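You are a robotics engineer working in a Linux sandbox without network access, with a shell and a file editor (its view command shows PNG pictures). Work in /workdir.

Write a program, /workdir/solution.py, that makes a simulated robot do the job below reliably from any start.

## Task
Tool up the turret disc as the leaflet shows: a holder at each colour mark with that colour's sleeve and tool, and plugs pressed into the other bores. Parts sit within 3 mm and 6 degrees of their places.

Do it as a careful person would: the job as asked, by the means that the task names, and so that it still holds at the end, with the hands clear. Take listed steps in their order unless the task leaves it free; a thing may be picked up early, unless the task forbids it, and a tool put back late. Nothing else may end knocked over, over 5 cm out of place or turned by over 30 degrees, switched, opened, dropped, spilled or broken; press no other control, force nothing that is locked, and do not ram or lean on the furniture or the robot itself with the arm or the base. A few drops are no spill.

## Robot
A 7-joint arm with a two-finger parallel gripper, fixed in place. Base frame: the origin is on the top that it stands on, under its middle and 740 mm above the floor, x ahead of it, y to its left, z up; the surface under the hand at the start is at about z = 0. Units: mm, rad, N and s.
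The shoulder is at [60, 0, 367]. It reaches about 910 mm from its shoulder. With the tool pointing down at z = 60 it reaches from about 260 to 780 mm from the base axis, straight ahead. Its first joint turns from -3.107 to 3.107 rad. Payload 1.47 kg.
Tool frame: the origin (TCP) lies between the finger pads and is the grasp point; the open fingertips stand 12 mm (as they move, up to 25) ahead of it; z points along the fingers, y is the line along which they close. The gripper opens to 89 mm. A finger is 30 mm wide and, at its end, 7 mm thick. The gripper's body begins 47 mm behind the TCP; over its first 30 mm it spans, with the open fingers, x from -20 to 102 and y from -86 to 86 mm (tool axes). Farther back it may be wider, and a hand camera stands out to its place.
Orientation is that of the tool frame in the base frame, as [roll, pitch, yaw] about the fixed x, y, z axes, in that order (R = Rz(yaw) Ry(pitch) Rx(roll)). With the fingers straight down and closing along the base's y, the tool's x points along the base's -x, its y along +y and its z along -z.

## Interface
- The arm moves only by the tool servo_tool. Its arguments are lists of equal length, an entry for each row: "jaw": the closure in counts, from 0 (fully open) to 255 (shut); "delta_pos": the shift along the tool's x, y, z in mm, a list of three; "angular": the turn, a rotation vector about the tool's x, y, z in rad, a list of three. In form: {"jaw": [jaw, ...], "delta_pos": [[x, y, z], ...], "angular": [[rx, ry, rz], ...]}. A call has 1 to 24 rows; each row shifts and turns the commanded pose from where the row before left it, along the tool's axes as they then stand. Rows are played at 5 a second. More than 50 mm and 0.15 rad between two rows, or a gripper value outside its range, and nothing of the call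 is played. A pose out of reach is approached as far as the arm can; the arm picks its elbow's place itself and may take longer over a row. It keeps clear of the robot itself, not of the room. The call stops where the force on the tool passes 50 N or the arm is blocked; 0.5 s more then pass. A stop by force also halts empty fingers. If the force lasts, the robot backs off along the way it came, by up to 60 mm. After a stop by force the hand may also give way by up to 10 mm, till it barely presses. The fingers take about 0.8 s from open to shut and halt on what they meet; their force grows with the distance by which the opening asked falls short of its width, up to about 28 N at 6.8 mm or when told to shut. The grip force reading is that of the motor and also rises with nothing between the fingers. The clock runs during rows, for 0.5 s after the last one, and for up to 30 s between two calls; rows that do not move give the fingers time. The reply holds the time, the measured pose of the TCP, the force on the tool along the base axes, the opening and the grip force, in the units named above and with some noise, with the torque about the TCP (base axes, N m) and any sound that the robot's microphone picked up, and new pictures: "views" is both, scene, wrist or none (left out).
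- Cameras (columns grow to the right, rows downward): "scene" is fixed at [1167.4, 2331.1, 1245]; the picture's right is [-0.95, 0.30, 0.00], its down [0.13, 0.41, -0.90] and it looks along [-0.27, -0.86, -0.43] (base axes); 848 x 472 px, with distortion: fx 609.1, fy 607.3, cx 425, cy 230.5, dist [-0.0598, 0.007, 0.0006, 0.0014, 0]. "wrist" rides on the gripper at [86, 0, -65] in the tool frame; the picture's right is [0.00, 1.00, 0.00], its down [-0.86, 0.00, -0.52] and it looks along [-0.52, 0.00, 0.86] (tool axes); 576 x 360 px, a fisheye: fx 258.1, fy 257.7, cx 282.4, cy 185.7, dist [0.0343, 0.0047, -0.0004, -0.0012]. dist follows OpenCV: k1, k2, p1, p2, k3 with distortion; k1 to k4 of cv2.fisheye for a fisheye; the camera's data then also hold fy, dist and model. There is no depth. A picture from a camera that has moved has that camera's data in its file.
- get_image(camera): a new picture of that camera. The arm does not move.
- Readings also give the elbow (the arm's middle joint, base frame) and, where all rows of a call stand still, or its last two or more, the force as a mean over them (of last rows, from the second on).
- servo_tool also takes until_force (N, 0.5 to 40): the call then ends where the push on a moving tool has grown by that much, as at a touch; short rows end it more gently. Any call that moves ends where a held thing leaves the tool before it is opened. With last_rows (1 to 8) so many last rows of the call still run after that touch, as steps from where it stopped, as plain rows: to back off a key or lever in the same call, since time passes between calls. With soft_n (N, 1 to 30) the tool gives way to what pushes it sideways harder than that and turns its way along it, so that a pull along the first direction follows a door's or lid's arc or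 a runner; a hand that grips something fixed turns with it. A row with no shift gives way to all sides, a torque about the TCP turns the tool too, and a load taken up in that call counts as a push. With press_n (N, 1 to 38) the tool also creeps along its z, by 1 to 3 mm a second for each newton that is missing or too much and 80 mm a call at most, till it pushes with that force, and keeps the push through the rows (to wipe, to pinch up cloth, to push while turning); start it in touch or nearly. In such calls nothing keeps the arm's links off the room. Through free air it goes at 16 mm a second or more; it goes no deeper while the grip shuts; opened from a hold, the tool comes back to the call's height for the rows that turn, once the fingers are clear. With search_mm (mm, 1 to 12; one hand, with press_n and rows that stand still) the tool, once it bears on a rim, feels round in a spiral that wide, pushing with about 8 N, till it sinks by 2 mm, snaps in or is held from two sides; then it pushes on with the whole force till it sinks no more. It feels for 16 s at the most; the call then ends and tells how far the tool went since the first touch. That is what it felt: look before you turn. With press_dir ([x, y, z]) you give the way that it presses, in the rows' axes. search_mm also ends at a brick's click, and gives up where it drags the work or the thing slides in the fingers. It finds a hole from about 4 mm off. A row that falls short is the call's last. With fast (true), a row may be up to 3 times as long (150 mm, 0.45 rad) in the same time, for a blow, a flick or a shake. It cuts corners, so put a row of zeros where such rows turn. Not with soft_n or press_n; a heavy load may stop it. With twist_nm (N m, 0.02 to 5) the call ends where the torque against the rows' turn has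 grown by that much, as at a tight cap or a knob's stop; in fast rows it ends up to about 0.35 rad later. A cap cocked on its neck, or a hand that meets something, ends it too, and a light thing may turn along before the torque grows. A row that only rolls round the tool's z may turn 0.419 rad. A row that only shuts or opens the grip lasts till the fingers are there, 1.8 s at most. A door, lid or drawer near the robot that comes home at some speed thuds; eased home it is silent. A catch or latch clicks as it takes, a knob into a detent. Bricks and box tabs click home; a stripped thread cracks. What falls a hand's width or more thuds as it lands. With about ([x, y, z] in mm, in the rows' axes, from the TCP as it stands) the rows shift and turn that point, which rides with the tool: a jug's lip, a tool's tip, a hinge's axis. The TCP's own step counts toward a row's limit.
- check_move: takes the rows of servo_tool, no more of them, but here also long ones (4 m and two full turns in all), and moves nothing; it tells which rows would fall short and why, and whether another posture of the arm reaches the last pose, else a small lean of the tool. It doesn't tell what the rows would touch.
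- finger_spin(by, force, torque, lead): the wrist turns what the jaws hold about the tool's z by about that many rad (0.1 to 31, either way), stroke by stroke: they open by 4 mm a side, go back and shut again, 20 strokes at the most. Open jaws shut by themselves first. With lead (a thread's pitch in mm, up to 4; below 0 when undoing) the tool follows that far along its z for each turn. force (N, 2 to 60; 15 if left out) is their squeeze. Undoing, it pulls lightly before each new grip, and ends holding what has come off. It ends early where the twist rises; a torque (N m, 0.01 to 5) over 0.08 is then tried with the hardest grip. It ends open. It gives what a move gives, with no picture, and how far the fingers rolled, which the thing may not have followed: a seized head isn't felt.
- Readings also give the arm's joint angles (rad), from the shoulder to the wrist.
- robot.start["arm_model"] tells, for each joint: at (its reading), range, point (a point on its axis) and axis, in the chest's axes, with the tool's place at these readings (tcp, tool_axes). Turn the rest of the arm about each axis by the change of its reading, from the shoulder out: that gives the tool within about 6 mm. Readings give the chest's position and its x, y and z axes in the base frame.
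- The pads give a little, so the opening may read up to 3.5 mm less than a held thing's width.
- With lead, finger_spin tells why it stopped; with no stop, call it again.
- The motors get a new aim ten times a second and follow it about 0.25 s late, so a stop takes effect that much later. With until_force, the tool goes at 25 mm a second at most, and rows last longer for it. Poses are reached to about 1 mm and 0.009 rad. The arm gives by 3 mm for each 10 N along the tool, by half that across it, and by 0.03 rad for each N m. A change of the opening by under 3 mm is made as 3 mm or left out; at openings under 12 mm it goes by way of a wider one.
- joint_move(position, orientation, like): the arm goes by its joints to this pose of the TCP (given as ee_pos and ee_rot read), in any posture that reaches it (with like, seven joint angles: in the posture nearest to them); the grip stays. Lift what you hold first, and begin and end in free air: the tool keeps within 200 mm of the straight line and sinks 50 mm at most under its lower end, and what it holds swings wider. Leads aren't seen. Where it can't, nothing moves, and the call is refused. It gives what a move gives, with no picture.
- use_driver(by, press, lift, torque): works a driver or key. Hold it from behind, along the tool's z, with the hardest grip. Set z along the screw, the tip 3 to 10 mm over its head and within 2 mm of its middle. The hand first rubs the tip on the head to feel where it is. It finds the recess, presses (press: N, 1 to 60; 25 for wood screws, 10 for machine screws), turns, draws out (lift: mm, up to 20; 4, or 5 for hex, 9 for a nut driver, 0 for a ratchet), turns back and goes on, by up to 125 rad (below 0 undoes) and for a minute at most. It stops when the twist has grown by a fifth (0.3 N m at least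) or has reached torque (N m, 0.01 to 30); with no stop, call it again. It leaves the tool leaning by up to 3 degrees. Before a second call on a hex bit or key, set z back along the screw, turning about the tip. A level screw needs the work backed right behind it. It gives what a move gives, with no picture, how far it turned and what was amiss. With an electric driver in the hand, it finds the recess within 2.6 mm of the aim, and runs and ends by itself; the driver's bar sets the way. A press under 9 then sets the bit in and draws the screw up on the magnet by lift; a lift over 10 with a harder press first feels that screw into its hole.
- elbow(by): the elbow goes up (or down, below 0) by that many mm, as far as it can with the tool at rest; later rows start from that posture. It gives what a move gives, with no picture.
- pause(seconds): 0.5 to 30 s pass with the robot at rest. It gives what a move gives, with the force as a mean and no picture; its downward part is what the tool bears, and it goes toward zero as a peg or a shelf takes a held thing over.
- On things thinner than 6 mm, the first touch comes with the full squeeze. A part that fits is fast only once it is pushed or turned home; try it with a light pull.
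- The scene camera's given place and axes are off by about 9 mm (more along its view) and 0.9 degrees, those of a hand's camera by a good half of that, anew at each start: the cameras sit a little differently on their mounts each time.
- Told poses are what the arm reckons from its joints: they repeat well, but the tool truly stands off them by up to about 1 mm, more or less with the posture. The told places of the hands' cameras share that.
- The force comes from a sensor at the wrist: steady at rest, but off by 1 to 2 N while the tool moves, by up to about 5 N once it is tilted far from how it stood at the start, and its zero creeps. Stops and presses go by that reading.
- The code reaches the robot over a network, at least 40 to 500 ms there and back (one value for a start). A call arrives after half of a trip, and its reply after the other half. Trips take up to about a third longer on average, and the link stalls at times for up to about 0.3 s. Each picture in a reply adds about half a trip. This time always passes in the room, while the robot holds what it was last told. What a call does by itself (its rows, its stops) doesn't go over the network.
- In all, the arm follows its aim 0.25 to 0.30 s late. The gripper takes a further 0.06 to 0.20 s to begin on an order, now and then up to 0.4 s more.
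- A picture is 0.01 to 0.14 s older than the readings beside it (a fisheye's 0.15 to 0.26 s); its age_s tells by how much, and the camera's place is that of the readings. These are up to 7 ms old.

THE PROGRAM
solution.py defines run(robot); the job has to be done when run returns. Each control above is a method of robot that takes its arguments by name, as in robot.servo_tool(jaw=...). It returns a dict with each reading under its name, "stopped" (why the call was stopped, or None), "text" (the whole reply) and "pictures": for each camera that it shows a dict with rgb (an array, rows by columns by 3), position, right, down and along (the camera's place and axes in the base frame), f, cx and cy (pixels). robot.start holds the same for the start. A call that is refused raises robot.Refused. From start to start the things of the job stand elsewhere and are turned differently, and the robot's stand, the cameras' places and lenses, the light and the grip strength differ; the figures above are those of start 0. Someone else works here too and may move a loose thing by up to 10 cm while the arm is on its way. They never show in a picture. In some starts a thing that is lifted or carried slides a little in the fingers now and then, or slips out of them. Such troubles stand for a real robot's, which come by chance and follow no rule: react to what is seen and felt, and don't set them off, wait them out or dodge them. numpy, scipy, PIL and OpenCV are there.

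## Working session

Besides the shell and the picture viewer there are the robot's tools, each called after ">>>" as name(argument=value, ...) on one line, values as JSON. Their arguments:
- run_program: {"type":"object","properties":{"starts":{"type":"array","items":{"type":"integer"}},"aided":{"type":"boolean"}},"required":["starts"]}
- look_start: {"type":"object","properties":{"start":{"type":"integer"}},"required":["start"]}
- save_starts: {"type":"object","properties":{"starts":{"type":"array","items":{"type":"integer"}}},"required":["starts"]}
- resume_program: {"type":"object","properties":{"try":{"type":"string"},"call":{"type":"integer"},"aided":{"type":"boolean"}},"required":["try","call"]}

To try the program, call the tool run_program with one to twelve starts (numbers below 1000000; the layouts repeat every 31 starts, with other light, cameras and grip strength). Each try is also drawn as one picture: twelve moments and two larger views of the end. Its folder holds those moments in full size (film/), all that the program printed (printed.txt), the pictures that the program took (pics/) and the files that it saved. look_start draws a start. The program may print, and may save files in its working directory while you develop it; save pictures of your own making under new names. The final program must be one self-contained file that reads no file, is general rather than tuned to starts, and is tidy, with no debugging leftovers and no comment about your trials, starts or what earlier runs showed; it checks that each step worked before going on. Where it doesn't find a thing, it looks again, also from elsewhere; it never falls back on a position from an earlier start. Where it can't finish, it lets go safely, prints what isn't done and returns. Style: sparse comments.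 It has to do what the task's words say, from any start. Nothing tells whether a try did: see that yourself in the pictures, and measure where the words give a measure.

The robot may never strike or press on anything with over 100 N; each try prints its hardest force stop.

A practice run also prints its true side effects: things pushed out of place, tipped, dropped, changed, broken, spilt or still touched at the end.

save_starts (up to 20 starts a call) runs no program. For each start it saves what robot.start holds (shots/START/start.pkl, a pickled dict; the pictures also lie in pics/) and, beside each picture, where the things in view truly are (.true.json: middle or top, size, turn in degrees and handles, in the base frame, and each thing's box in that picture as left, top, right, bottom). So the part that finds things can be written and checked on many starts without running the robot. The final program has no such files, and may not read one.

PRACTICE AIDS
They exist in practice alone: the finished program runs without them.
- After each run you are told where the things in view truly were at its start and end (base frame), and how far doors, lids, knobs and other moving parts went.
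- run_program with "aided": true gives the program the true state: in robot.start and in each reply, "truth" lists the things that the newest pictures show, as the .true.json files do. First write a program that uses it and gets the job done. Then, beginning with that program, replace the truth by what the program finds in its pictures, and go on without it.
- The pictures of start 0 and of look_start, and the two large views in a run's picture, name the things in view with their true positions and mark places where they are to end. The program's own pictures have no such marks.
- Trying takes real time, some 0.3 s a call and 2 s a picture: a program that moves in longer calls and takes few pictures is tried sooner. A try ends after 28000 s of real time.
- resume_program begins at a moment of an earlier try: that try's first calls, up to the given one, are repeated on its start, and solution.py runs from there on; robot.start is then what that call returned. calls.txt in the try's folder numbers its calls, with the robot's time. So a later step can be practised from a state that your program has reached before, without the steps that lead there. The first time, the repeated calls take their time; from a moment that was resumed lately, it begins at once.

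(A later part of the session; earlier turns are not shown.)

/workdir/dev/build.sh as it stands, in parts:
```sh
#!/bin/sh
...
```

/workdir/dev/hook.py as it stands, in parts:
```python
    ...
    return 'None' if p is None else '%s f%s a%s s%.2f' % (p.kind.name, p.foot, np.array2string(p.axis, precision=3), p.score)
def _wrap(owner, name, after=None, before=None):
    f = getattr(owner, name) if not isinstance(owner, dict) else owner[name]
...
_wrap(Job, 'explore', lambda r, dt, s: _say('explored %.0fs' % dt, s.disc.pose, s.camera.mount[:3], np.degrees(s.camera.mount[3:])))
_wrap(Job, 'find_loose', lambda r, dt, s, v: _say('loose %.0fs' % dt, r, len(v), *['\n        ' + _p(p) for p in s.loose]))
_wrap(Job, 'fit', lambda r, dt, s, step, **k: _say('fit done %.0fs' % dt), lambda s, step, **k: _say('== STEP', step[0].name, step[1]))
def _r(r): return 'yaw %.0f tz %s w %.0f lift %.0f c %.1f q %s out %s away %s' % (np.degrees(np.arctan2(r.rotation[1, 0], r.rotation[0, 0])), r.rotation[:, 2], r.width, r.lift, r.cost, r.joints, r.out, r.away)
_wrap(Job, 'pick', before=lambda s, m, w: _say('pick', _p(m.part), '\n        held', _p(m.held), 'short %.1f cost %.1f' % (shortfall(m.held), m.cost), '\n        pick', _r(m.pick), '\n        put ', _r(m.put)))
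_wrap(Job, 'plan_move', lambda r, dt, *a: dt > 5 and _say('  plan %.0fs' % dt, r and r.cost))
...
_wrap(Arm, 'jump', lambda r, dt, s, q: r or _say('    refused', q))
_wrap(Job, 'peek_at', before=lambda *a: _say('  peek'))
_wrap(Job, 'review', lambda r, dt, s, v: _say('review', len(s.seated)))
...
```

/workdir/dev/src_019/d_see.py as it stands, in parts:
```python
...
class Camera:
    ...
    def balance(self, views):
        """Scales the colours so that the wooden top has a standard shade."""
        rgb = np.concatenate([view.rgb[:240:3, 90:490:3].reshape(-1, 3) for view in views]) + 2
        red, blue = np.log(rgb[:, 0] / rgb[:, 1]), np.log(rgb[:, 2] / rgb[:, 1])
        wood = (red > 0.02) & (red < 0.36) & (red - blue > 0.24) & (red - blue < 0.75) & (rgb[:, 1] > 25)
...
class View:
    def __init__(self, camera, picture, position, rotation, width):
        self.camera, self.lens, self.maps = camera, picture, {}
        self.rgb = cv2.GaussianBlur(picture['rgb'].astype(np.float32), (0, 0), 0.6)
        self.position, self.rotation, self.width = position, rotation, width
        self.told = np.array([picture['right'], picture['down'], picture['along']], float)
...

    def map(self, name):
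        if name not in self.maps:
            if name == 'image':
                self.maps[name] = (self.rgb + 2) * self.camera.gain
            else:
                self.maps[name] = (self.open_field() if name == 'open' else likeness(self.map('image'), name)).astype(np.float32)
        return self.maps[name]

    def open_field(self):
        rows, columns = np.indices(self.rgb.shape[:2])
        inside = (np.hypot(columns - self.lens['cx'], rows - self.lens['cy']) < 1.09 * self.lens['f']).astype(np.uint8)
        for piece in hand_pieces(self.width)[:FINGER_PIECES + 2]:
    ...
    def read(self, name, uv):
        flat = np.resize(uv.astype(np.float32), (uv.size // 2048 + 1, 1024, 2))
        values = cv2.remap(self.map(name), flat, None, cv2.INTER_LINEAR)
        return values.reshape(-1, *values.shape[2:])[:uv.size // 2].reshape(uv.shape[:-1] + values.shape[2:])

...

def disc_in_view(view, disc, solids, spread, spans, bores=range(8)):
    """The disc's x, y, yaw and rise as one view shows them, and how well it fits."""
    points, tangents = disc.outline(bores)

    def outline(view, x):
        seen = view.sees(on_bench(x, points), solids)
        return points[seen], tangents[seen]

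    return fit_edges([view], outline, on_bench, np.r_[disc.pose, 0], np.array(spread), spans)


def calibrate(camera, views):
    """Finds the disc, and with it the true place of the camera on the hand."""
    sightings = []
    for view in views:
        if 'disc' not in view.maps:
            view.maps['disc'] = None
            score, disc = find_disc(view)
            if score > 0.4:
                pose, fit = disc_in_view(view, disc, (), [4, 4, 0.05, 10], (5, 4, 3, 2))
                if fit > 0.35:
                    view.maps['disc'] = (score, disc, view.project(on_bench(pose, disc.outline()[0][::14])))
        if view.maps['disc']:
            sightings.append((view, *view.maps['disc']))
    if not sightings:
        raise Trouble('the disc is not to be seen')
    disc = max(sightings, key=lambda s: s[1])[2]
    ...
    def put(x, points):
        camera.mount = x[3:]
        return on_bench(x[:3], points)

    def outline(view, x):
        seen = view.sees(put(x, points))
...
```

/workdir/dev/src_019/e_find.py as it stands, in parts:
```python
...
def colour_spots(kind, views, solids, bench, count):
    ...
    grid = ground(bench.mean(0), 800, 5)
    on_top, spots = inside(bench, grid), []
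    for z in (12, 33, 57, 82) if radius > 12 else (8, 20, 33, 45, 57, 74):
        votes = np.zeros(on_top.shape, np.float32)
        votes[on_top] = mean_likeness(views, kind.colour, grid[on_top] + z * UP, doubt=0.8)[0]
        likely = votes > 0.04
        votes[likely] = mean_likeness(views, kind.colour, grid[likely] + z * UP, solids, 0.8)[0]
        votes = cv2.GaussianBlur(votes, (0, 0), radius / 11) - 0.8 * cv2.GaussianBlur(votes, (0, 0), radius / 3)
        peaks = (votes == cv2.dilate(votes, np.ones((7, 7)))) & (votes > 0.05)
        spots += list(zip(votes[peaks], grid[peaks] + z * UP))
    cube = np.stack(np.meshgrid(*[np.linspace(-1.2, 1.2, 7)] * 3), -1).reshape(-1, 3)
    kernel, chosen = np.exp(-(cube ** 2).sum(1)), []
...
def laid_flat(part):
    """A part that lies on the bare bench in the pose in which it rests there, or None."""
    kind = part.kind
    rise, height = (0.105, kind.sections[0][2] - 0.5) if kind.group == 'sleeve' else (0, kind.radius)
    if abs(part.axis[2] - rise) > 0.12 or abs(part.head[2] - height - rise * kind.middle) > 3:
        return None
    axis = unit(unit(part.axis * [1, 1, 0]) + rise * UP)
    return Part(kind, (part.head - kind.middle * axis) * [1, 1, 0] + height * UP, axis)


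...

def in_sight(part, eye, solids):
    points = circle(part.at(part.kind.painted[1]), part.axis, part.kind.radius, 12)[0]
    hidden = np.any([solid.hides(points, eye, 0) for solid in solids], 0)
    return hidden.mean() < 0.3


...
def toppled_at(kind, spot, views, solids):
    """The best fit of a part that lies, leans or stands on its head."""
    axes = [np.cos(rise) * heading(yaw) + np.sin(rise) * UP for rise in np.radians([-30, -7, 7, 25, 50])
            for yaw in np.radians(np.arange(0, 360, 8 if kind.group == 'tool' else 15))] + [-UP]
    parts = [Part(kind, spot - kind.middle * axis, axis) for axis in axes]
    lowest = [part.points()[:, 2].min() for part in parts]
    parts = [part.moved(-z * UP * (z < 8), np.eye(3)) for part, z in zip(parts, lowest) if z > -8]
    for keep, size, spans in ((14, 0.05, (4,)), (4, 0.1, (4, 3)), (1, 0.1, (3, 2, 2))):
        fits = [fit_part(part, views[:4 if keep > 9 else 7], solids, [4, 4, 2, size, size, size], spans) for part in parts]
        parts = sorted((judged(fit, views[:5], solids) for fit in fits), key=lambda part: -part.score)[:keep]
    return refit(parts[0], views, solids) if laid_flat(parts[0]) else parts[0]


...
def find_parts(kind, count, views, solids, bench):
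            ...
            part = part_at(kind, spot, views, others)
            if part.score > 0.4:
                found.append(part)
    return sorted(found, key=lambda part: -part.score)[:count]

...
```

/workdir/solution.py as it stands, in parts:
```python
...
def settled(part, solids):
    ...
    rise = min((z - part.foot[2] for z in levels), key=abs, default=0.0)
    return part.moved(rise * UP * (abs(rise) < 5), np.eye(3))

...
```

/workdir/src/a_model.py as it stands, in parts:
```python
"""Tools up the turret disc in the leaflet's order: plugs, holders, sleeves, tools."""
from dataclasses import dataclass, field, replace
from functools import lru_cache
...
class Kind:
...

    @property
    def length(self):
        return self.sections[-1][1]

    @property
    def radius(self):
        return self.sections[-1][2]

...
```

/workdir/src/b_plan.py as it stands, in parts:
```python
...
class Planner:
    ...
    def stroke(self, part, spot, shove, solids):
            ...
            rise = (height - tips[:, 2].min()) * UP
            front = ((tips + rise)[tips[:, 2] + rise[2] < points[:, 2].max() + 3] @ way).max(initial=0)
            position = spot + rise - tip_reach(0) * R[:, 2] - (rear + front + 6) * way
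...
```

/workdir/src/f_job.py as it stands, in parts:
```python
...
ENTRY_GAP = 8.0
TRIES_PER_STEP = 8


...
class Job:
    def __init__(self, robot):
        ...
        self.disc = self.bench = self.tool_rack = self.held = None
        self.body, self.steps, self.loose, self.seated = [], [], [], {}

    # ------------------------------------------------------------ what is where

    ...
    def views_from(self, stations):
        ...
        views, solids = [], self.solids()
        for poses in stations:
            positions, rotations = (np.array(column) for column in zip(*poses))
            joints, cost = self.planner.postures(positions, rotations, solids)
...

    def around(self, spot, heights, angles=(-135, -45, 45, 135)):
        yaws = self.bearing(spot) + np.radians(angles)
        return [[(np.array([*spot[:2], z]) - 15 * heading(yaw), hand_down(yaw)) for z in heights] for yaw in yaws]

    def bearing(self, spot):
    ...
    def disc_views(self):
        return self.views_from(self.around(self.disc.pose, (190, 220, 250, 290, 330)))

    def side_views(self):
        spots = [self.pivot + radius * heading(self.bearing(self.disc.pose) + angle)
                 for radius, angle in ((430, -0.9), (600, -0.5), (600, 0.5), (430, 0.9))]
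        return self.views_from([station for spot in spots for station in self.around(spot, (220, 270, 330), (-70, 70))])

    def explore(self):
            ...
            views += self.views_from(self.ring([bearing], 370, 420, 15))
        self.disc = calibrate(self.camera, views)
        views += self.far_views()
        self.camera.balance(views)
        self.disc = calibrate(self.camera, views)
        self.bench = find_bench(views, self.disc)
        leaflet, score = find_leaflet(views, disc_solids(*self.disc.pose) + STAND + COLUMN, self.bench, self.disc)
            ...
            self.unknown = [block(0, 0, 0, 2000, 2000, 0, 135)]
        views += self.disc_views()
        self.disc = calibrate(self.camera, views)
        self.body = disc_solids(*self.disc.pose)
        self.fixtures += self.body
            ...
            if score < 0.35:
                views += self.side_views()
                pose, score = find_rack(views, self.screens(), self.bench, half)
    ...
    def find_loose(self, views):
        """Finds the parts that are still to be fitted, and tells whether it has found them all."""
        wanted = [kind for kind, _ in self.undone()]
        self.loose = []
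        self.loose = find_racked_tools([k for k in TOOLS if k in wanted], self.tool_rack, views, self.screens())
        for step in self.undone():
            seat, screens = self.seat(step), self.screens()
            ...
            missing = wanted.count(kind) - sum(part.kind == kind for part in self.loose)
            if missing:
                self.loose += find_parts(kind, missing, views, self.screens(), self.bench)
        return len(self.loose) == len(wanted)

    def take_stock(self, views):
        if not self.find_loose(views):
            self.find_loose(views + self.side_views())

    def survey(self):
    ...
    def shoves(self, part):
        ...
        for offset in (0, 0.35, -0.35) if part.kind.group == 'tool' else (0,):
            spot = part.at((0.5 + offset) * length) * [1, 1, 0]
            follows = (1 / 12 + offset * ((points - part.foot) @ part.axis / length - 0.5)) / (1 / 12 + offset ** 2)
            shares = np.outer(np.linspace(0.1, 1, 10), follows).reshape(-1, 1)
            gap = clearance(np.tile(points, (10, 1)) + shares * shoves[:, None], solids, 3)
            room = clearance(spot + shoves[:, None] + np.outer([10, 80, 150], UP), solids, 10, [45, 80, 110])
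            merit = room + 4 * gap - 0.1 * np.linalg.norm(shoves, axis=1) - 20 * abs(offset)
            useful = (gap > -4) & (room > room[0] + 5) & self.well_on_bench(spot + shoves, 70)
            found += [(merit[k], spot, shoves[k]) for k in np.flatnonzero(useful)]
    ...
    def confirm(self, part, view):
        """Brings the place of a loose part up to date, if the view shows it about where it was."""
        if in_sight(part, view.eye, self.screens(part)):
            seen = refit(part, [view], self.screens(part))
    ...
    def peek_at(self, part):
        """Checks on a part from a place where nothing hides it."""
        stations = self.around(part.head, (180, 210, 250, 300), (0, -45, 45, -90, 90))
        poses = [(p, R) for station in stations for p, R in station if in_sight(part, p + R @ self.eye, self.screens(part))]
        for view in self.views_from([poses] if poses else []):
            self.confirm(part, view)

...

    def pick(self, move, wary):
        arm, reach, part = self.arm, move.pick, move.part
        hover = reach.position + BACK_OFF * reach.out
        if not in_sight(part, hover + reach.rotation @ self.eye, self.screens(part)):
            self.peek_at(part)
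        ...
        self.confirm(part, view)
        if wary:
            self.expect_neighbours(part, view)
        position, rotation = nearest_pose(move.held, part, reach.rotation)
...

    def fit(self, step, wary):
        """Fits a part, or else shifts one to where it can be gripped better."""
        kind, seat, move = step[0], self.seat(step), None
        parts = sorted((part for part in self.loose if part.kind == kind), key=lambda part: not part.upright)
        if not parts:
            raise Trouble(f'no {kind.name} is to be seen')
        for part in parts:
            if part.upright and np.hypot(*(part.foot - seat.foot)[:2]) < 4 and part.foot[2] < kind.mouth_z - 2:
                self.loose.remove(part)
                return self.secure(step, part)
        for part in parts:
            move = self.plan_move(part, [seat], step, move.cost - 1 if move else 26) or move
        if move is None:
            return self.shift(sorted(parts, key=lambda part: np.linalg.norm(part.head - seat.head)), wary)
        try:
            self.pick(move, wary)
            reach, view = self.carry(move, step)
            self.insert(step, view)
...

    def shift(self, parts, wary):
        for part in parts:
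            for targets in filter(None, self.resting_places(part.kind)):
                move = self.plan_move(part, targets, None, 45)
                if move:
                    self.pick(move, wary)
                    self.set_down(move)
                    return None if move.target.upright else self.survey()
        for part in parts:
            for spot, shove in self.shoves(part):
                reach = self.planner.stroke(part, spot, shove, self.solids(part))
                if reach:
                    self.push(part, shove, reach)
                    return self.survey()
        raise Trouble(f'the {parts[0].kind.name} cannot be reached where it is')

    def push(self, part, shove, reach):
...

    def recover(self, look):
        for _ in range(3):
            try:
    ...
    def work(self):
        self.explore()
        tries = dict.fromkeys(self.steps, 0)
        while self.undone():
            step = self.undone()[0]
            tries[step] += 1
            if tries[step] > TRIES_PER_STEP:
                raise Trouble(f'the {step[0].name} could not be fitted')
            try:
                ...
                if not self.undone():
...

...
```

```bash
cd /workdir/dev; python3 - <<'E'
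from edit import edit
edit('d_see',
("""        rgb = np.concatenate([view.rgb[:240:3, 90:490:3].reshape(-1, 3) for view in views]) + 2
""","""        rgb = np.concatenate([view.smoothed()[:240:3, 90:490:3].reshape(-1, 3) for view in views])
"""),
("""        self.rgb = cv2.GaussianBlur(picture['rgb'].astype(np.float32), (0, 0), 0.6)
""",""),
("""    def map(self, name):
        if name not in self.maps:
            if name == 'image':
                self.maps[name] = (self.rgb + 2) * self.camera.gain
            else:
                self.maps[name] = (self.open_field() if name == 'open' else likeness(self.map('image'), name)).astype(np.float32)
        return self.maps[name]

    def open_field(self):
        rows, columns = np.indices(self.rgb.shape[:2])
""","""    def smoothed(self):
        return cv2.GaussianBlur(self.lens['rgb'].astype(np.float32), (0, 0), 0.6) + 2

    def map(self, name):
        if name not in self.maps:
            if name == 'image':
                self.maps[name] = self.smoothed() * self.camera.gain
            else:
                shares = self.open_field() if name == 'open' else likeness(self.map('image'), name)
                self.maps[name] = np.round(255 * shares).astype(np.uint8)
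        return self.maps[name]

    def open_field(self):
        rows, columns = np.indices(self.lens['rgb'].shape[:2])
"""),
("""        values = cv2.remap(self.map(name), flat, None, cv2.INTER_LINEAR)
""","""        values = cv2.remap(self.map(name), flat, None, cv2.INTER_LINEAR) / np.float32(1 if name == 'image' else 255)
"""),
("""def calibrate(camera, views):
    \"\"\"Finds the disc, and with it the true place of the camera on the hand.\"\"\"
    sightings = []
    for view in views:
        if 'disc' not in view.maps:
            view.maps['disc'] = None
            score, disc = find_disc(view)
            if score > 0.4:
                pose, fit = disc_in_view(view, disc, (), [4, 4, 0.05, 10], (5, 4, 3, 2))
                if fit > 0.35:
                    view.maps['disc'] = (score, disc, view.project(on_bench(pose, disc.outline()[0][::14])))
        if view.maps['disc']:
            sightings.append((view, *view.maps['disc']))
    if not sightings:
""","""def sightings_in(views):
    \"\"\"For each view that shows the disc: the view, a score, the disc and the pixels of some of its points.\"\"\"
    sightings = []
    for view in views:
        score, disc = find_disc(view)
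        if score > 0.4:
            pose, fit = disc_in_view(view, disc)
            if fit > 0.35:
                sightings.append((view, score, disc, view.project(on_bench(pose, disc.outline()[0][::14]))))
    return sightings


def calibrate(camera, sightings):
    \"\"\"Finds the disc, and with it the true place of the camera on the hand.\"\"\"
    if not sightings:
"""),
("""    camera.mount = x[3:]
    for view in views:
        view.maps.pop('open', None)
    return Disc""","""    camera.mount = x[3:]
    return Disc"""),
("""def disc_in_view(view, disc, solids, spread, spans, bores=range(8)):
    \"\"\"The disc's x, y, yaw and rise as one view shows them, and how well it fits.\"\"\"
    points, tangents = disc.outline(bores)

    def outline(view, x):
        seen = view.sees(on_bench(x, points), solids)
        return points[seen], tangents[seen]

    return fit_edges([view], outline, on_bench, np.r_[disc.pose, 0], np.array(spread), spans)
""","""def disc_in_view(view, disc):
    \"\"\"The disc's x, y, yaw and rise as one view shows them, and how well it fits.\"\"\"
    points, tangents = disc.outline()

    def outline(view, x):
        seen = view.sees(on_bench(x, points))
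        return points[seen], tangents[seen]

    return fit_edges([view], outline, on_bench, np.r_[disc.pose, 0], np.array([4, 4, 0.05, 10]), (5, 4, 3, 2))
"""),
)
edit('e_find',
("""    on_top, spots = inside(bench, grid), []
    for z in (12, 33, 57, 82) if radius > 12 else (8, 20, 33, 45, 57, 74):
        votes = np.zeros(on_top.shape, np.float32)
        votes[on_top] = mean_likeness(views, kind.colour, grid[on_top] + z * UP, doubt=0.8)[0]
""","""    on_top, spots = inside(bench, grid), []
    near = cv2.dilate(on_top.astype(np.uint8), np.ones((21, 21))) > 0
    for z in (12, 33, 57, 82) if radius > 12 else (8, 20, 33, 45, 57, 74):
        votes = np.zeros(on_top.shape, np.float32)
        votes[near] = mean_likeness(views, kind.colour, grid[near] + z * UP, doubt=0.8)[0]
"""),
("""        votes = cv2.GaussianBlur(votes, (0, 0), radius / 11) - 0.8 * cv2.GaussianBlur(votes, (0, 0), radius / 3)
        peaks = (votes == cv2.dilate(votes, np.ones((7, 7)))) & (votes > 0.05)
""","""        votes = cv2.GaussianBlur(votes, (0, 0), radius / 11)
        votes -= cv2.morphologyEx(votes, cv2.MORPH_OPEN, np.ones((int(radius / 4) * 2 + 5,) * 2))
        peaks = on_top & (votes == cv2.dilate(votes, np.ones((7, 7)))) & (votes > 0.05)
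"""),
("""    \"\"\"A part that lies on the bare bench in the pose in which it rests there, or None.\"\"\"
    kind = part.kind
    rise, height = (0.105, kind.sections[0][2] - 0.5) if kind.group == 'sleeve' else (0, kind.radius)
    if abs(part.axis[2] - rise) > 0.12 or abs(part.head[2] - height - rise * kind.middle) > 3:
        return None
    axis = unit(unit(part.axis * [1, 1, 0]) + rise * UP)
    return Part(kind, (part.head - kind.middle * axis) * [1, 1, 0] + height * UP, axis)
""","""    \"\"\"A part that lies on a level top in the pose in which it rests there, or None.\"\"\"
    kind = part.kind
    rise, height = (0.105, kind.sections[0][2] - 0.5) if kind.group == 'sleeve' else (0, kind.radius)
    for level in (0, RACK_TOP, DISC_TOP):
        if abs(part.axis[2] - rise) * kind.length < 6 and abs(part.head[2] - level - height - rise * kind.middle) < 3:
            axis = unit(unit(part.axis * [1, 1, 0]) + rise * UP)
            return Part(kind, (part.head - kind.middle * axis) * [1, 1, 0] + (level + height) * UP, axis)
    return None
"""),
("""    axes = [np.cos(rise) * heading(yaw) + np.sin(rise) * UP for rise in np.radians([-30, -7, 7, 25, 50])
            for yaw in np.radians(np.arange(0, 360, 8 if kind.group == 'tool' else 15))] + [-UP]
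    parts = [Part(kind, spot - kind.middle * axis, axis) for axis in axes]
    lowest = [part.points()[:, 2].min() for part in parts]
    parts = [part.moved(-z * UP * (z < 8), np.eye(3)) for part, z in zip(parts, lowest) if z > -8]
    for keep, size, spans in ((14, 0.05, (4,)), (4, 0.1, (4, 3)), (1, 0.1, (3, 2, 2))):
        fits = [fit_part(part, views[:4 if keep > 9 else 7], solids, [4, 4, 2, size, size, size], spans) for part in parts]
        parts = sorted((judged(fit, views[:5], solids) for fit in fits), key=lambda part: -part.score)[:keep]
    return refit(parts[0], views, solids) if laid_flat(parts[0]) else parts[0]
""","""    step = 9 if kind.group == 'tool' else 16
    axes = [np.cos(rise) * heading(yaw) + np.sin(rise) * UP for rise in np.radians(step * np.arange(-80 // step + 1, 80 // step + 1))
            for yaw in np.arange(0, 2 * np.pi, np.radians(step) / np.cos(rise))] + [-UP]
    parts = [Part(kind, spot - kind.middle * axis, axis) for axis in axes]
    gaps = clearance(np.array([part.points() for part in parts]), solids + [BENCH])
    parts = [part.moved(-0.7 * gap * UP, np.eye(3)) for part, gap in zip(parts, gaps) if abs(gap) < 0.6 * kind.radius + 4]
    for keep, size, spans in ((16, 0.05, (5,)), (5, 0.1, (5, 3)), (1, 0.1, (3, 2, 2))):
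        fits = [fit_part(part, views[:4 if keep > 9 else 7], solids, [4, 4, 3, size, size, size], spans) for part in parts]
        fits = sorted(fits, key=lambda part: -part.score)[:60]
        parts = sorted((judged(fit, views[:5], solids) for fit in fits), key=lambda part: -part.score)[:keep]
    if parts and laid_flat(parts[0]):
        return refit(parts[0], views, solids)
    return parts[0] if parts else Part(kind, spot)
"""),
("""            if part.score > 0.4:
                found.append(part)
""","""            if part.score > 0.2:
                found.append(part)
"""),
)
edit('f_job',
("""TRIES_PER_STEP = 8
""","""PATIENCE = 10
"""),
("""        self.body, self.steps, self.loose, self.seated = [], [], [], {}
""","""        self.body, self.steps, self.loose, self.seated = [], [], [], {}
        self.tries, self.setbacks = Counter(), 0
"""),
("""    def around(self, spot, heights, angles=(-135, -45, 45, 135)):
        yaws = self.bearing(spot) + np.radians(angles)
        return [[(np.array([*spot[:2], z]) - 15 * heading(yaw), hand_down(yaw)) for z in heights] for yaw in yaws]
""","""    def around(self, spot, distances, *without):
        \"\"\"Stations on five sides of a spot from which nothing hides it.\"\"\"
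        screens, stations = self.screens(*without), []
        for side in self.bearing(spot) + np.radians([180, 108, 36, -36, -108]):
            eyes = [spot + far * unit(UP + slant * heading(side)) for far in distances for slant in (0.45, 0.2, 0.8)]
            hands = [hand_down(side + yaw, lean) for yaw, lean in ((0, 0), (np.pi, 0.8), (1.57, 0.45), (-1.57, 0.45))]
            stations.append([(eye - R @ self.eye, R) for eye in eyes if in_sight(spot, eye, screens) for R in hands])
        return stations
"""),
("""        for poses in stations:
            positions""","""        for poses in filter(None, stations):
            positions"""),
("""        return self.views_from(self.around(self.disc.pose, (190, 220, 250, 290, 330)))

    def side_views(self):
        spots = [self.pivot + radius * heading(self.bearing(self.disc.pose) + angle)
                 for radius, angle in ((430, -0.9), (600, -0.5), (600, 0.5), (430, 0.9))]
        return self.views_from([station for spot in spots for station in self.around(spot, (220, 270, 330), (-70, 70))])
""","""        yaws = self.bearing(self.disc.pose) + np.radians([-135, -45, 45, 135])
        return self.views_from([[(np.array([*self.disc.pose[:2], z]) - 15 * heading(yaw), hand_down(yaw))
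                                 for z in (190, 220, 250, 290, 330)] for yaw in yaws])

    def search_views(self):
        \"\"\"Views of the whole bench from near by.\"\"\"
        spots = ground(self.disc.pose + 30 * self.setbacks, 850, 190, 30).reshape(-1, 3)
        spots = sorted(spots[self.well_on_bench(spots, 10)], key=self.bearing)
        return self.views_from([sum(self.around(spot, (290, 380)), []) for spot in spots])
"""),
("""        self.disc = calibrate(self.camera, views)
        views += self.far_views()
        self.camera.balance(views)
        self.disc = calibrate(self.camera, views)
""","""        self.disc = calibrate(self.camera, sightings_in(views))
        views += self.far_views()
        self.camera.balance(views)
        sightings = sightings_in(views)
        self.disc = calibrate(self.camera, sightings)
"""),
("""        views += self.disc_views()
        self.disc = calibrate(self.camera, views)
""","""        close = self.disc_views()
        views += close
        self.disc = calibrate(self.camera, sightings + sightings_in(close))
"""),
("views += self.side_views()","views += self.search_views()"),
("""        \"\"\"Finds the parts that are still to be fitted, and tells whether it has found them all.\"\"\"
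        wanted = [kind for kind, _ in self.undone()]
        self.loose = []
        self.loose = find_racked_tools([k for k in TOOLS if k in wanted], self.tool_rack, views, self.screens())
""","""        \"\"\"Finds the parts that are still to be fitted, first those that stand where they stood.\"\"\"
        wanted = [kind for kind, _ in self.undone()]
        standing = [refit(part, nearest_views(part.head, views, self.screens(part)), self.screens(part)) for part in self.loose
                    if part.upright and part.kind.group != 'tool' and part.foot[2] < RACK_TOP + 1]
        self.loose = [part for part in standing if part.score > 0.62]
        self.loose += find_racked_tools([k for k in TOOLS if k in wanted], self.tool_rack, views, self.screens())
"""),
("""            if missing:
                self.loose += find_parts(kind, missing, views, self.screens(), self.bench)
        return len(self.loose) == len(wanted)

    def take_stock(self, views):
        if not self.find_loose(views):
            self.find_loose(views + self.side_views())
""","""            if missing > 0:
                self.loose += find_parts(kind, missing, views, self.screens(), self.bench)

    def take_stock(self, views):
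        \"\"\"Finds the loose parts, with close looks at doubtful ones and a search for missing ones.\"\"\"
        looked = []
        for search in (False, True):
            views += self.search_views() if search else []
            self.find_loose(views)
            for _ in range(2):
                doubtful = [part for part in self.loose if part.score < (0.4 if part.kind.group == 'tool' else 0.6) or not part.upright]
                doubtful = [part for part in doubtful if all(np.linalg.norm(part.head - spot) > 40 for spot in looked)]
                for part in doubtful:
                    looked.append(part.head)
                    views += self.views_from(self.around(part.head, (220, 270, 330), part))
                if doubtful:
                    self.find_loose(views)
            self.loose = [part for part in self.loose if part.score > (0.3 if part.upright else 0.42)]
            if len(self.loose) >= len(self.undone()):
                return
"""),
("""        if in_sight(part, view.eye, self.screens(part)):""","""        if in_sight(part.top, view.eye, self.screens(part)):"""),
("""        stations = self.around(part.head, (180, 210, 250, 300), (0, -45, 45, -90, 90))
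        poses = [(p, R) for station in stations for p, R in station if in_sight(part, p + R @ self.eye, self.screens(part))]
        for view in self.views_from([poses] if poses else []):
""","""        for view in self.views_from([sum(self.around(part.top, (220, 270, 330), part), [])]):
"""),
("if not in_sight(part, hover + reach","if not in_sight(part.top, hover + reach"),
("""    def fit(self, step, wary):
        \"\"\"Fits a part, or else shifts one to where it can be gripped better.\"\"\"
        kind, seat, move = step[0], self.seat(step), None
        parts = sorted((part for part in self.loose if part.kind == kind), key=lambda part: not part.upright)
        if not parts:
            raise Trouble(f'no {kind.name} is to be seen')
        for part in parts:
            if part.upright and np.hypot(*(part.foot - seat.foot)[:2]) < 4 and part.foot[2] < kind.mouth_z - 2:
                self.loose.remove(part)
                return self.secure(step, part)
        for part in parts:
            move = self.plan_move(part, [seat], step, move.cost - 1 if move else 26) or move
        if move is None:
            return self.shift(sorted(parts, key=lambda part: np.linalg.norm(part.head - seat.head)), wary)
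        try:
            self.pick(move, wary)
""","""    def fit(self, step, move):
        kind, seat = step[0], self.seat(step)
        try:
            self.pick(move)
"""),
("""    def shift(self, parts, wary):
        for part in parts:
            for targets in filter(None, self.resting_places(part.kind)):
                move = self.plan_move(part, targets, None, 45)
                if move:
                    self.pick(move, wary)
                    self.set_down(move)
                    return None if move.target.upright else self.survey()
        for part in parts:
            for spot, shove in self.shoves(part):
                reach = self.planner.stroke(part, spot, shove, self.solids(part))
                if reach:
                    self.push(part, shove, reach)
                    return self.survey()
        raise Trouble(f'the {parts[0].kind.name} cannot be reached where it is')
""","""    def shift(self, part):
        \"\"\"Takes a part to a free patch of the bench, and tells whether there was a way.\"\"\"
        for targets in filter(None, self.resting_places(part.kind)):
            move = self.plan_move(part, targets, None, 45)
            if move:
                self.pick(move)
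                self.set_down(move)
                if not move.target.upright:
                    self.survey()
                return True
        return False

    def nudge(self, part):
        \"\"\"Pushes a part toward the open, and tells whether there was a way.\"\"\"
        for spot, shove in self.shoves(part):
            reach = self.planner.stroke(part, spot, shove, self.solids(part))
            if reach:
                self.push(part, shove, reach)
                self.survey()
                return True
        return False
"""),
("""    def recover(self, look):
""","""    def advance(self):
        \"\"\"Fits a part of the group whose turn it is, or else makes one easier to grip.\"\"\"
        group = self.undone()[0][0].group
        steps = sorted((step for step in self.undone() if step[0].group == group), key=lambda step: self.tries[step] // 2)
        parts = sorted((part for part in self.loose if part.kind.group == group), key=lambda part: not part.upright)
        if not parts:
            raise Trouble(f'no {steps[0][0].name} is to be seen')
        for step, part in product(steps, parts):
            seat = self.seat(step)
            in_bore = part.upright and np.hypot(*(part.foot - seat.foot)[:2]) < 4 and part.foot[2] < seat.kind.mouth_z - 2
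            if part.kind == seat.kind and in_bore:
                self.loose.remove(part)
                return self.secure(step, part)
        for step in steps:
            move = None
            for part in [part for part in parts if part.kind == step[0]]:
                move = self.plan_move(part, [self.seat(step)], step, move.cost - 1 if move else 26) or move
            if move:
                self.tries[step] += 1
                return self.fit(step, move)
        neighbours = sorted((other for other in self.loose if other not in parts and other.upright),
                            key=lambda other: np.linalg.norm(other.head - parts[0].head))
        neighbours = [other for other in neighbours if np.linalg.norm((other.head - parts[0].head)[:2]) < 110]
        if not (any(map(self.shift, parts)) or any(map(self.nudge, parts)) or any(map(self.shift, neighbours))):
            raise Trouble(f'the {parts[0].kind.name} cannot be reached where it is')

    def recover(self, look):
"""),
("""        tries = dict.fromkeys(self.steps, 0)
        while self.undone():
            step = self.undone()[0]
            tries[step] += 1
            if tries[step] > TRIES_PER_STEP:
                raise Trouble(f'the {step[0].name} could not be fitted')
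            try:
                self.fit(step, wary=tries[step] < 3)
                if not self.undone():
                    self.review(self.disc_views())
            except Trouble as why:
                print(f'Trying again: {why}.')
                self.recover(look=tries[step] > 2 or not isinstance(why, NoWay))
""","""        most = 0
        while self.undone():
            if self.setbacks >= PATIENCE:
                raise Trouble(f'the {self.undone()[0][0].name} could not be fitted')
            try:
                self.advance()
                if not self.undone():
                    self.review(self.disc_views())
            except Trouble as why:
                print(f'Trying again: {why}.')
                self.recover(look=self.setbacks > 1 or not isinstance(why, NoWay))
            self.setbacks = 0 if len(self.seated) > most else self.setbacks + 1
            most = max(most, len(self.seated))
"""),
("def pick(self, move, wary):","def pick(self, move):"),
("        if wary:\n","        if self.setbacks < 2:\n"),
("""            spot = part.at((0.5 + offset) * length) * [1, 1, 0]
""","""            spot = part.at((0.5 + offset) * length)
            spot[2] = max(spot[2] - part.kind.radius, points[:, 2].min(), 0)
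"""),
("""            merit = room + 4 * gap - 0.1 * np.linalg.norm(shoves, axis=1) - 20 * abs(offset)
            useful""","""            room -= 0.3 * np.maximum(np.linalg.norm(spot + shoves - self.pivot, axis=1) - 640, 0)
            merit = room + 4 * gap - 0.1 * np.linalg.norm(shoves, axis=1) - 20 * abs(offset)
            useful"""),
)
edit('b_plan',("< points[:, 2].max() + 3] @ way)","< points[:, 2].max() - spot[2] + 3] @ way)"))
edit('a_model',("from dataclasses import","from collections import Counter\nfrom dataclasses import"),
("""    @property
    def upright(self):
""","""    @property
    def top(self):
        return self.at(self.kind.painted[1]) if self.upright else self.head + 0.7 * self.kind.radius * UP

    @property
    def upright(self):
"""))
edit('e_find',("""def in_sight(part, eye, solids):
    points = circle(part.at(part.kind.painted[1]), part.axis, part.kind.radius, 12)[0]
    hidden = np.any([solid.hides(points, eye, 0) for solid in solids], 0)
    return hidden.mean() < 0.3
""","""def in_sight(spot, eye, solids):
    points = circle(spot, UP, 12, 12)[0]
    hidden = np.any([solid.hides(points, eye, 0) for solid in solids], 0)
    return hidden.mean() < 0.3
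"""))
E
cat > fnd.py <<'E'
# fnd.py RUN first last [extra views...] : re-run find_loose on a survey's views, from the state at the last of them
from offjob import *
def refind(run,ks,state=None):
    job,d,vs=job_at(run,state or ks[-1]); c=J.Camera(); c.mount,c.gain=d['mount'],d['gain']
    V=[J.View(c,vs[k].lens,vs[k].position,vs[k].rotation,vs[k].width) for k in ks]; job.camera=c
    truth={}
    for k in ks:
        for x in vs[k].o['truth'] or []: truth[(x['name'],*np.round(np.array(x['centre'])/3))]=x
    t=time.time(); job.find_loose(V); print(run,'%d/%d'%(len(job.loose),len(job.undone())),'%.0fs'%(time.time()-t))
    for p in job.loose:
        m=p.at(p.kind.length/2); ts=[x for x in truth.values() if x['name']==p.kind.name]
        x=min(ts,key=lambda x:np.linalg.norm(m-x['centre'])) if ts else None
        if not p.upright or p.score<0.62 or not x or np.linalg.norm(m-x['centre'])>2.5: print('   ',p.kind.name,'%.2f'%p.score,m.round(1),p.axis,x and ((m-x['centre']).round(1),x['tilt'],x['yaw']))
    return job,V
if __name__=='__main__':
    a=list(map(int,sys.argv[2:])); refind(sys.argv[1],list(range(a[0],a[1]+1))+a[2:],a[1])
E
export OMP_NUM_THREADS=1
(python3 fnd.py 019_start136 68 82; python3 fnd.py 019_start136 91 105; python3 fnd.py 019_start136 0 15;  python3 fnd.py 018_start38 46 60 ) > o1.txt 2>&1 &
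(python3 fnd.py 019_start137 42 56; python3 fnd.py 019_start137 42 56 41 67 99; python3 fnd.py 019_start137 0 15;  python3 fnd.py 018_start37 52 66) > o2.txt 2>&1; wait; cat o1.txt o2.txt
```

```text
019_start136 6/6 11s
    green sleeve 0.75 [  94.1 -201.9   37.5] [-0.05  0.99  0.1 ] (array([ 1.1, -0.9,  1.5]), 84, -162.0)
019_start136 6/6 11s
    green sleeve 0.77 [  93.8 -201.6   37.5] [-0.04  0.99  0.1 ] (array([ 0.8, -0.6,  1.5]), 84, -162.0)
019_start136 15/15 35s
    tool holder 0.79 [ 650.2 -306.5   39.2] [-0.02  0.02  1.  ] (array([ 0.2, -0.5, -2.8]), 0, 180.0)
018_start38 9/9 14s
    tool holder 0.84 [413.6 643.   34.7] [ 0.03  0.04 -1.  ] (array([ 0.6,  1. , -1.3]), 180, -50.0)
019_start137 10/10 15s
    tool holder 0.72 [ 565.9 -477.8   22. ] [-0.89  0.46  0.  ] (array([-2.1, -1.8,  0. ]), 90, -115.0)
019_start137 10/10 16s
    tool holder 0.68 [ 567.3 -475.7   22. ] [-0.91  0.42  0.  ] (array([-0.7,  0.3,  0. ]), 90, -115.0)
019_start137 15/15 35s
    tool holder 0.77 [ 701.9 -356.3   38.8] [-0.03  0.03  1.  ] (array([ 1.9, -0.3, -3.2]), 0, 180.0)
018_start37 8/8 14s
    tool holder 0.76 [ 719.6 -458.4   22. ] [-0.97 -0.24  0.  ] (array([-0.4,  4.6,  0. ]), 90, 98.0)
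```

```bash
cd /workdir/dev; python3 - <<'E'
from edit import edit
edit('e_find',("return toppled if toppled.score > upright.score + 0.04 else upright","return toppled if toppled.score > upright.score + (0.2 if toppled.upright else 0.04) else upright"))
E
cat > fndall.py <<'E'
from fnd import *
for run in sys.argv[1:]:
    d=pickle.load(open('/workdir/runs/%s/views.pkl'%run,'rb')); n=[k for k,v in enumerate(d['views']) if v['loose']][0]
    refind(run,list(range(n))); sys.stdout.flush()
E
ls -d ../runs/01[4589]_* | while read r; do [ -f $r/views.pkl ] && basename $r; done | OMP_NUM_THREADS=1 timeout 578 xargs -n 3 -P 2 python3 fndall.py 2>&1 | tee fa.txt | cut -c1-160
```

```text
014_start48 15/15 33s
014_start15 15/15 35s
    red sleeve 0.86 [ 102.4 -299.    11.5] [-0.88 -0.46  0.1 ] (array([-1.6, -0. , -0.5]), 84, 134.0)
014_start5 15/15 32s
014_start3 15/15 38s
    red sleeve 0.88 [ 201.9 -191.5   11.5] [-0.99  0.04  0.1 ] (array([ 0.9,  0.5, -0.5]), 84, 73.0)
014_start52 15/15 30s
    red sleeve 0.90 [317.3 114.8  11.5] [0.79 0.6  0.1 ] (array([-0.7, -0.2, -0.5]), 84, 141.0)
014_start33 15/15 32s
014_start54 15/15 35s
    red sleeve 0.87 [   6.8 -304.5   16.4] [ 0.71 -0.61  0.35] (array([ 0.8, -0.5,  0.4]), 67, 39.0)
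015_start46 15/15 36s
    twist drill 0.58 [ -61.2 -312.3   68.5] [0. 0. 1.] (array([ 1.8,  0.7, -0.5]), 0, 180.0)
    red sleeve 0.82 [ 104.1 -299.2   11.5] [-0.89 -0.45  0.1 ] (array([ 0.1, -0.2, -0.5]), 84, 134.0)
014_start82 15/15 33s
    core drill 0.62 [ 140.5 -233.6   61. ] [0. 0. 1.] (array([2.5, 0.4, 0. ]), 0, -135.0)
015_start56 15/15 30s
015_start113 15/15 30s
015_start62 15/15 31s
    red sleeve 0.92 [361.  -71.3  11.5] [ 0.06 -0.99  0.1 ] (array([ 1. , -0.3, -0.5]), 84, 2.0)
015_start83 15/15 35s
    red sleeve 0.81 [316.1 116.   11.5] [0.83 0.54 0.1 ] (array([-1.9,  1. , -0.5]), 84, 141.0)
015_start64 15/15 44s
    tool holder 0.72 [ 805.1 -181.4   36.8] [0. 0. 1.] (array([ 5.1, -0.4, -5.2]), 0, 180.0)
    tool holder 0.68 [ 778.  -397.1   36. ] [0. 0. 1.] (array([ 3. , -1.1,  0. ]), 0, -70.0)
015_start78 15/15 32s
    tool holder 0.98 [ 582.  -173.4   36. ] [0. 0. 1.] (array([2. , 1.6, 0. ]), 0, 32.0)
    red sleeve 0.87 [ 119.9 -315.8   11.5] [ 0.21 -0.97  0.1 ] (array([ 2.9,  0.2, -0.5]), 84, -166.0)
015_start85 15/15 43s
    red sleeve 0.80 [   3.9 -305.    16.8] [ 0.77 -0.55  0.33] (array([-2.1, -1. ,  0.8]), 67, 39.0)
015_start79 15/15 31s
018_start109 15/15 37s
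    twist drill 0.61 [ -61.7 -311.9   68.5] [0. 0. 1.] (array([ 1.3,  1.1, -0.5]), 0, 180.0)
    red sleeve 0.77 [ 119.5 -316.4   11.5] [ 0.23 -0.97  0.1 ] (array([ 2.5, -0.4, -0.5]), 84, -166.0)
018_start114 15/15 34s
    red sleeve 0.86 [315.5 116.1  11.5] [0.84 0.53 0.1 ] (array([-2.5,  1.1, -0.5]), 84, 141.0)
018_start37 15/15 34s
018_start32 15/15 43s
    twist drill 0.60 [ -63.7 -311.8   68.5] [0. 0. 1.] (array([-0.7,  1.2, -0.5]), 0, 180.0)
018_start38 15/15 29s
018_start35 15/15 32s
018_start39 15/15 30s
019_start134 15/15 32s
018_start77 15/15 36s
    red sleeve 0.88 [ 102.9 -298.9   11.5] [-0.88 -0.47  0.1 ] (array([-1.1,  0.1, -0.5]), 84, 134.0)
019_start136 15/15 36s
018_start93 15/15 38s
    red sleeve 0.86 [361.3 -71.4  11.5] [ 0.06 -0.99  0.1 ] (array([ 1.3, -0.4, -0.5]), 84, 2.0)
019_start137 15/15 37s
019_start133 15/15 46s
019_start138 15/15 38s
    core drill 0.58 [-117.5 -314.8   61. ] [0. 0. 1.] (array([ 0.5, -1.8,  0. ]), 0, 180.0)
    twist drill 0.59 [ -62.3 -314.6   68.5] [0. 0. 1.] (array([ 0.7, -1.6, -0.5]), 0, 180.0)
019_start146 15/15 36s
```

```bash
cd /workdir/dev; python3 - <<'E'
from edit import edit
edit('e_find',("(abs(rise) < 5)","(abs(rise) < 7)"))
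s=open('hook.py').read()
s=s.replace("_say('loose %.0fs' % dt, r, len(v), *['\\n        ' + _p(p) for p in s.loose]))","_say('loose %.0fs' % dt, '%d/%d' % (len(s.loose), len(s.undone())), 'views', len(v), 'v%d' % (len(_views) - 1), *['\\n        ' + _p(p) + _err(p) for p in s.loose if not p.upright or p.score < 0.62]))")
s=s.replace("lambda r, dt, s, step, **k: _say('fit done %.0fs' % dt), lambda s, step, **k:","lambda r, dt, s, step, m: _say('fit done %.0fs' % dt), lambda s, step, m:")
s=s.replace("before=lambda s, m, w: _say('pick', _p(m.part),","before=lambda s, m: _say('pick', 'SHANK' * (m.held.kind.grip != m.part.kind.grip), _p(m.part),")
s=s.replace("def _wrap(","""def _err(p):
    m = p.at(p.kind.length / 2)
    for v in _views[::-1][:12]:
        ts = [x for x in v['truth'] or [] if x['name'] == p.kind.name and np.linalg.norm(m - x['centre']) < 45]
        if ts: return ' err %s tilt %.0f/%s' % (m - ts[0]['centre'], np.degrees(np.arccos(p.axis[2])), ts[0]['tilt'])
    return ' NO TRUTH'
def _wrap(""",1)
s=s.replace("_wrap(Job, 'peek_at'","_wrap(Job, 'search_views', lambda r, dt, s: _say('  SEARCH', len(r)))\n_wrap(Job, 'peek_at'")
open('hook.py','w').write(s)
E
cat > hook_lay.py <<'E'


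# DEV: before a part's turn, lay it down gently somewhere odd and forget where
_laid = set(); _advance = Job.advance; _grasps = grasps_for; _force = [None]
def grasps_for(kind, by_shank=False):
    return [] if _force[0] == kind and not by_shank else _grasps(kind, by_shank)
_set_down = Job.set_down
def _sd(s, m):
    _force[0] = None
    return _set_down(s, m)
Job.set_down = _sd
def _lay(s):
    step = s.undone()[0]; kind = step[0]; rng = np.random.default_rng(int(abs(s.disc.pose[0] * 1000)) + len(s.seated))
    if step not in _laid:
        _laid.add(step)
        parts = [p for p in s.loose if p.kind == kind and p.upright]
        if parts and rng.random() < dict(plug=0.2, holder=0.25, sleeve=0.5, tool=0.9)[kind.group]:
            part = parts[0]; sol = s.solids(part) + STAND
            for _ in range(25):
                t = rng.choice([0, 0, rng.random(), rng.random()]); xy = (part.foot * (1 - t) + t * s.seat(step).foot) * [1, 1, 0] + rng.normal(0, 55, 3) * [1, 1, 0]
                a = heading(rng.uniform(0, 6.28)); target = Part(kind, xy - kind.length / 2 * a, a); zs = np.arange(110, 3, -1.0)
                hit = clearance(target.points() + zs[:, None, None] * UP, sol + [BENCH], 3) < 0
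                z = zs[hit.argmax()] + 1
                if z > kind.radius + 68 or not s.well_on_bench(xy, 100): continue
                target = target.moved(z * UP, np.eye(3))
                m = s.plan_move(part, [target], None, 30)
                if m and m.held.kind.grip == kind.grip:
                    _say('LAY', _p(target)); s.pick(m); s.set_down(m); s.loose.remove(target)
                    _force[0] = kind if rng.random() < 0.3 else None
                    s.survey(); return
    try: return _advance(s)
    finally: _force[0] = None
Job.advance = _lay
E
cd /workdir; dev/build.sh; cat dev/hook_lay.py >> solution.py; cp solution.py dev/sol_020.py; cat dev/t9.py | head -5; ls dev/*.py | tr '\n' ' '
```

```text
1972 solution.py
# t9.py RUN [k...]: re-run the part finder on the surveys of a run
from rv import *
def surveys(vs):
    out=[[]]
    for v in vs:
dev/base.py dev/best.py dev/cam.py dev/collect.py dev/cs.py dev/data.py dev/dropeval.py dev/drops.py dev/edit.py dev/feas.py dev/fit0.py dev/fnd.py dev/fndall.py dev/hook.py dev/hook_lay.py dev/inh.py dev/inh2.py dev/inh3.py dev/layout.py dev/lie.py dev/lie2.py dev/lod.py dev/m1.py dev/m2.py dev/m3.py dev/m4.py dev/m5.py dev/m6.py dev/mv.py dev/offjob.py dev/orth.py dev/pa.py dev/pb.py dev/plot.py dev/probe.py dev/push1.py dev/rise1.py dev/rise2.py dev/rv.py dev/sketch.py dev/sol_018.py dev/sol_019.py dev/sol_020.py dev/t1.py dev/t2.py dev/t3.py dev/t4.py dev/t5.py dev/t6.py dev/t7.py dev/t8.py dev/t9.py dev/tight.py dev/top.py dev/tr.py 
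```

```bash
cd /workdir/dev; cat > dry.py <<'E'
from offjob import *
def dry(job):
    log=[]
    def travel(q):
        job.planner.route(job.arm.joints,q,89,None,job.solids()); job.arm.joints=q
        job.arm.position,job.arm.rotation=(a[0] for a in job.arm.kin.forward(q[None])[:2])
    job.travel=travel; job.look=lambda:(job.arm.position+job.arm.rotation@job.eye,job.arm.rotation,job.arm.joints)
    job.eye=np.array([86,0,-65.]); job.arm.joints=np.array([0,-.3,0,1.9,0,1.3,0.])
if __name__=='__main__':
  for run,k,spot in (('019_start137',56,[552,-468,22]),('019_start136',82,[93,-187,38]),('018_start38',60,[413,643,18]),('018_start37',66,[700,-463,22])):
    job,d,vs=job_at(run,k); dry(job); spot=np.array(spot,float); job.loose=[p for p in job.loose if np.linalg.norm(p.head-spot)>100 or p.kind.group=='tool']
    t=time.time(); V=job.views_from(job.around(spot,(220,270,330))); print(run,'%.0fs'%(time.time()-t))
    for e,R,q in V:
        c=(spot-e)@R; print('  ',(e-spot).round(),'px ang',np.degrees([np.arctan2(c[1],c@[-.52,0,.86]),np.arctan2(c@[-.86,0,-.52],c@[-.52,0,.86])]).round(),q.round(1))
    t=time.time(); V=job.search_views(); print(' search',len(V),'%.0fs'%(time.time()-t))
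E
OMP_NUM_THREADS=1 python3 dry.py
```

```text
019_start137 0s
   [-65.  62. 201.] px ang [-24.  -5.] [-0.3  0.8 -0.3  1.6 -0.3  0.9  2. ]
   [ 39.  81. 201.] px ang [ -0. -10.] [-0.2  1.  -0.3  1.3 -0.6  1.   2. ]
   [ 89. -12. 201.] px ang [24. -5.] [-0.4  1.1 -0.3  1.1 -0.2  0.8  1.4]
   [ 12. -64. 324.] px ang [  0. -20.] [-0.7  0.7 -0.   1.1  0.   1.3  0.6]
   [-57. -31. 324.] px ang [ -0. -20.] [-0.7  0.9 -0.   0.9  0.   1.4  1.9]
 search 20 5s
019_start136 0s
   [ -8.  42. 216.] px ang [  0. -20.] [-1.9 -0.7  0.7  3.   0.6  0.9  2.7]
   [ 80.  42. 201.] px ang [ 0. -7.] [-2.3 -0.2  0.8  2.7 -2.9 -0.6  0.9]
   [ 65. -63. 201.] px ang [-0. -7.] [-2.4 -0.2  0.8  2.7 -2.9 -0.6  2.2]
   [-40. -81. 201.] px ang [-0. -7.] [-0.4 -0.2 -0.9  2.7  2.9 -0.6 -2.2]
   [-89.  13. 201.] px ang [-0. -7.] [-0.5 -0.2 -0.8  2.7  2.9 -0.6 -0.9]
 search 20 9s
018_start38 0s
   [-43. -79. 201.] px ang [  0. -10.] [ 1.1  0.8  0.   2.1 -0.  -0.6 -0. ]
   [-89.  17. 201.] px ang [  0. -10.] [ 1.6  1.3 -0.3  0.9 -0.6  1.2  1.9]
   [ -5.  43. 216.] px ang [ -0. -20.] [ 1.   1.   0.   0.9 -0.   1.2 -0.7]
   [ 39.  18. 216.] px ang [ -0. -20.] [ 1.1  1.   0.   0.9 -0.   1.2  0.7]
   [ 62. -66. 201.] px ang [-24.  -5.] [ 1.   0.7 -0.1  1.8 -0.2  0.2  0.5]
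 search 21 4s
018_start37 0s
   [-73.  53. 201.] px ang [  0. -10.] [-0.6  0.9  0.   1.9 -0.  -0.4  0. ]
   [ 28.  86. 201.] px ang [24. -5.] [-0.6  0.9  0.1  1.5  0.2  0.3 -0.4]
   [-35. -25. 216.] px ang [-11.  -5.] [-0.6  0.9 -0.   1.5 -0.3  0.4  0.5]
 search 20 11s
```

```bash
cd /workdir/dev; cat > lyred.py <<'E'
from dropeval import *
for run in sys.argv[1:]:
    if run=='136':
        job,d,vs=job_at('019_start136',82); job.loose=[p for p in job.loose if p.kind.name!='green sleeve']; p=J.Part(KK['green sleeve'],np.array([94.4,-220.4,35.5]),unit([-.05,.99,.105])); job.loose.append(p)
    elif run=='137':
        job,d,vs=job_at('019_start137',66); job.loose=[p for p in job.loose if p.kind.name!='tool holder']; a=unit([-.91,.42,0]); p=J.Part(J.HOLDER,np.array([568,-476,22.])-36*a,a); job.loose.append(p); job.seated[job.undone()[0]]=job.seat(job.undone()[0])
    else:
        d,vs=run_views(run); k=[v.number for v in vs if len(v.o['seated'])==10][0]-1
        job,d,vs=job_at(run,k); job.seated[job.undone()[0]]=job.seat(job.undone()[0]); p=[p for p in job.loose if p.kind.name=='red sleeve'][0]
    t=time.time(); print(run,job.undone()[0][0].name,solve(job,p,job.undone()[0]),'%.0fs'%(time.time()-t),flush=True)
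E
OMP_NUM_THREADS=1 python3 lyred.py 136 137 018_start93 018_start77 018_start109 018_start114 015_start85 014_start3
```

```text
Traceback (most recent call last):
  File "/workdir/dev/lyred.py", line 10, in <module>
    t=time.time(); print(run,job.undone()[0][0].name,solve(job,p,job.undone()[0]),'%.0fs'%(time.time()-t),flush=True)
                                                     ~~~~~^^^^^^^^^^^^^^^^^^^^^^^
  File "/workdir/dev/dropeval.py", line 11, in solve
    for spot,shove in job.shoves(p)[:30]:
                      ~~~~~~~~~~^^^
  File "sol", line 1567, in shoves
numpy._core._exceptions._UFuncOutputCastingError: Cannot cast ufunc 'subtract' output from dtype('float64') to dtype('int64') with casting rule 'same_kind'
```

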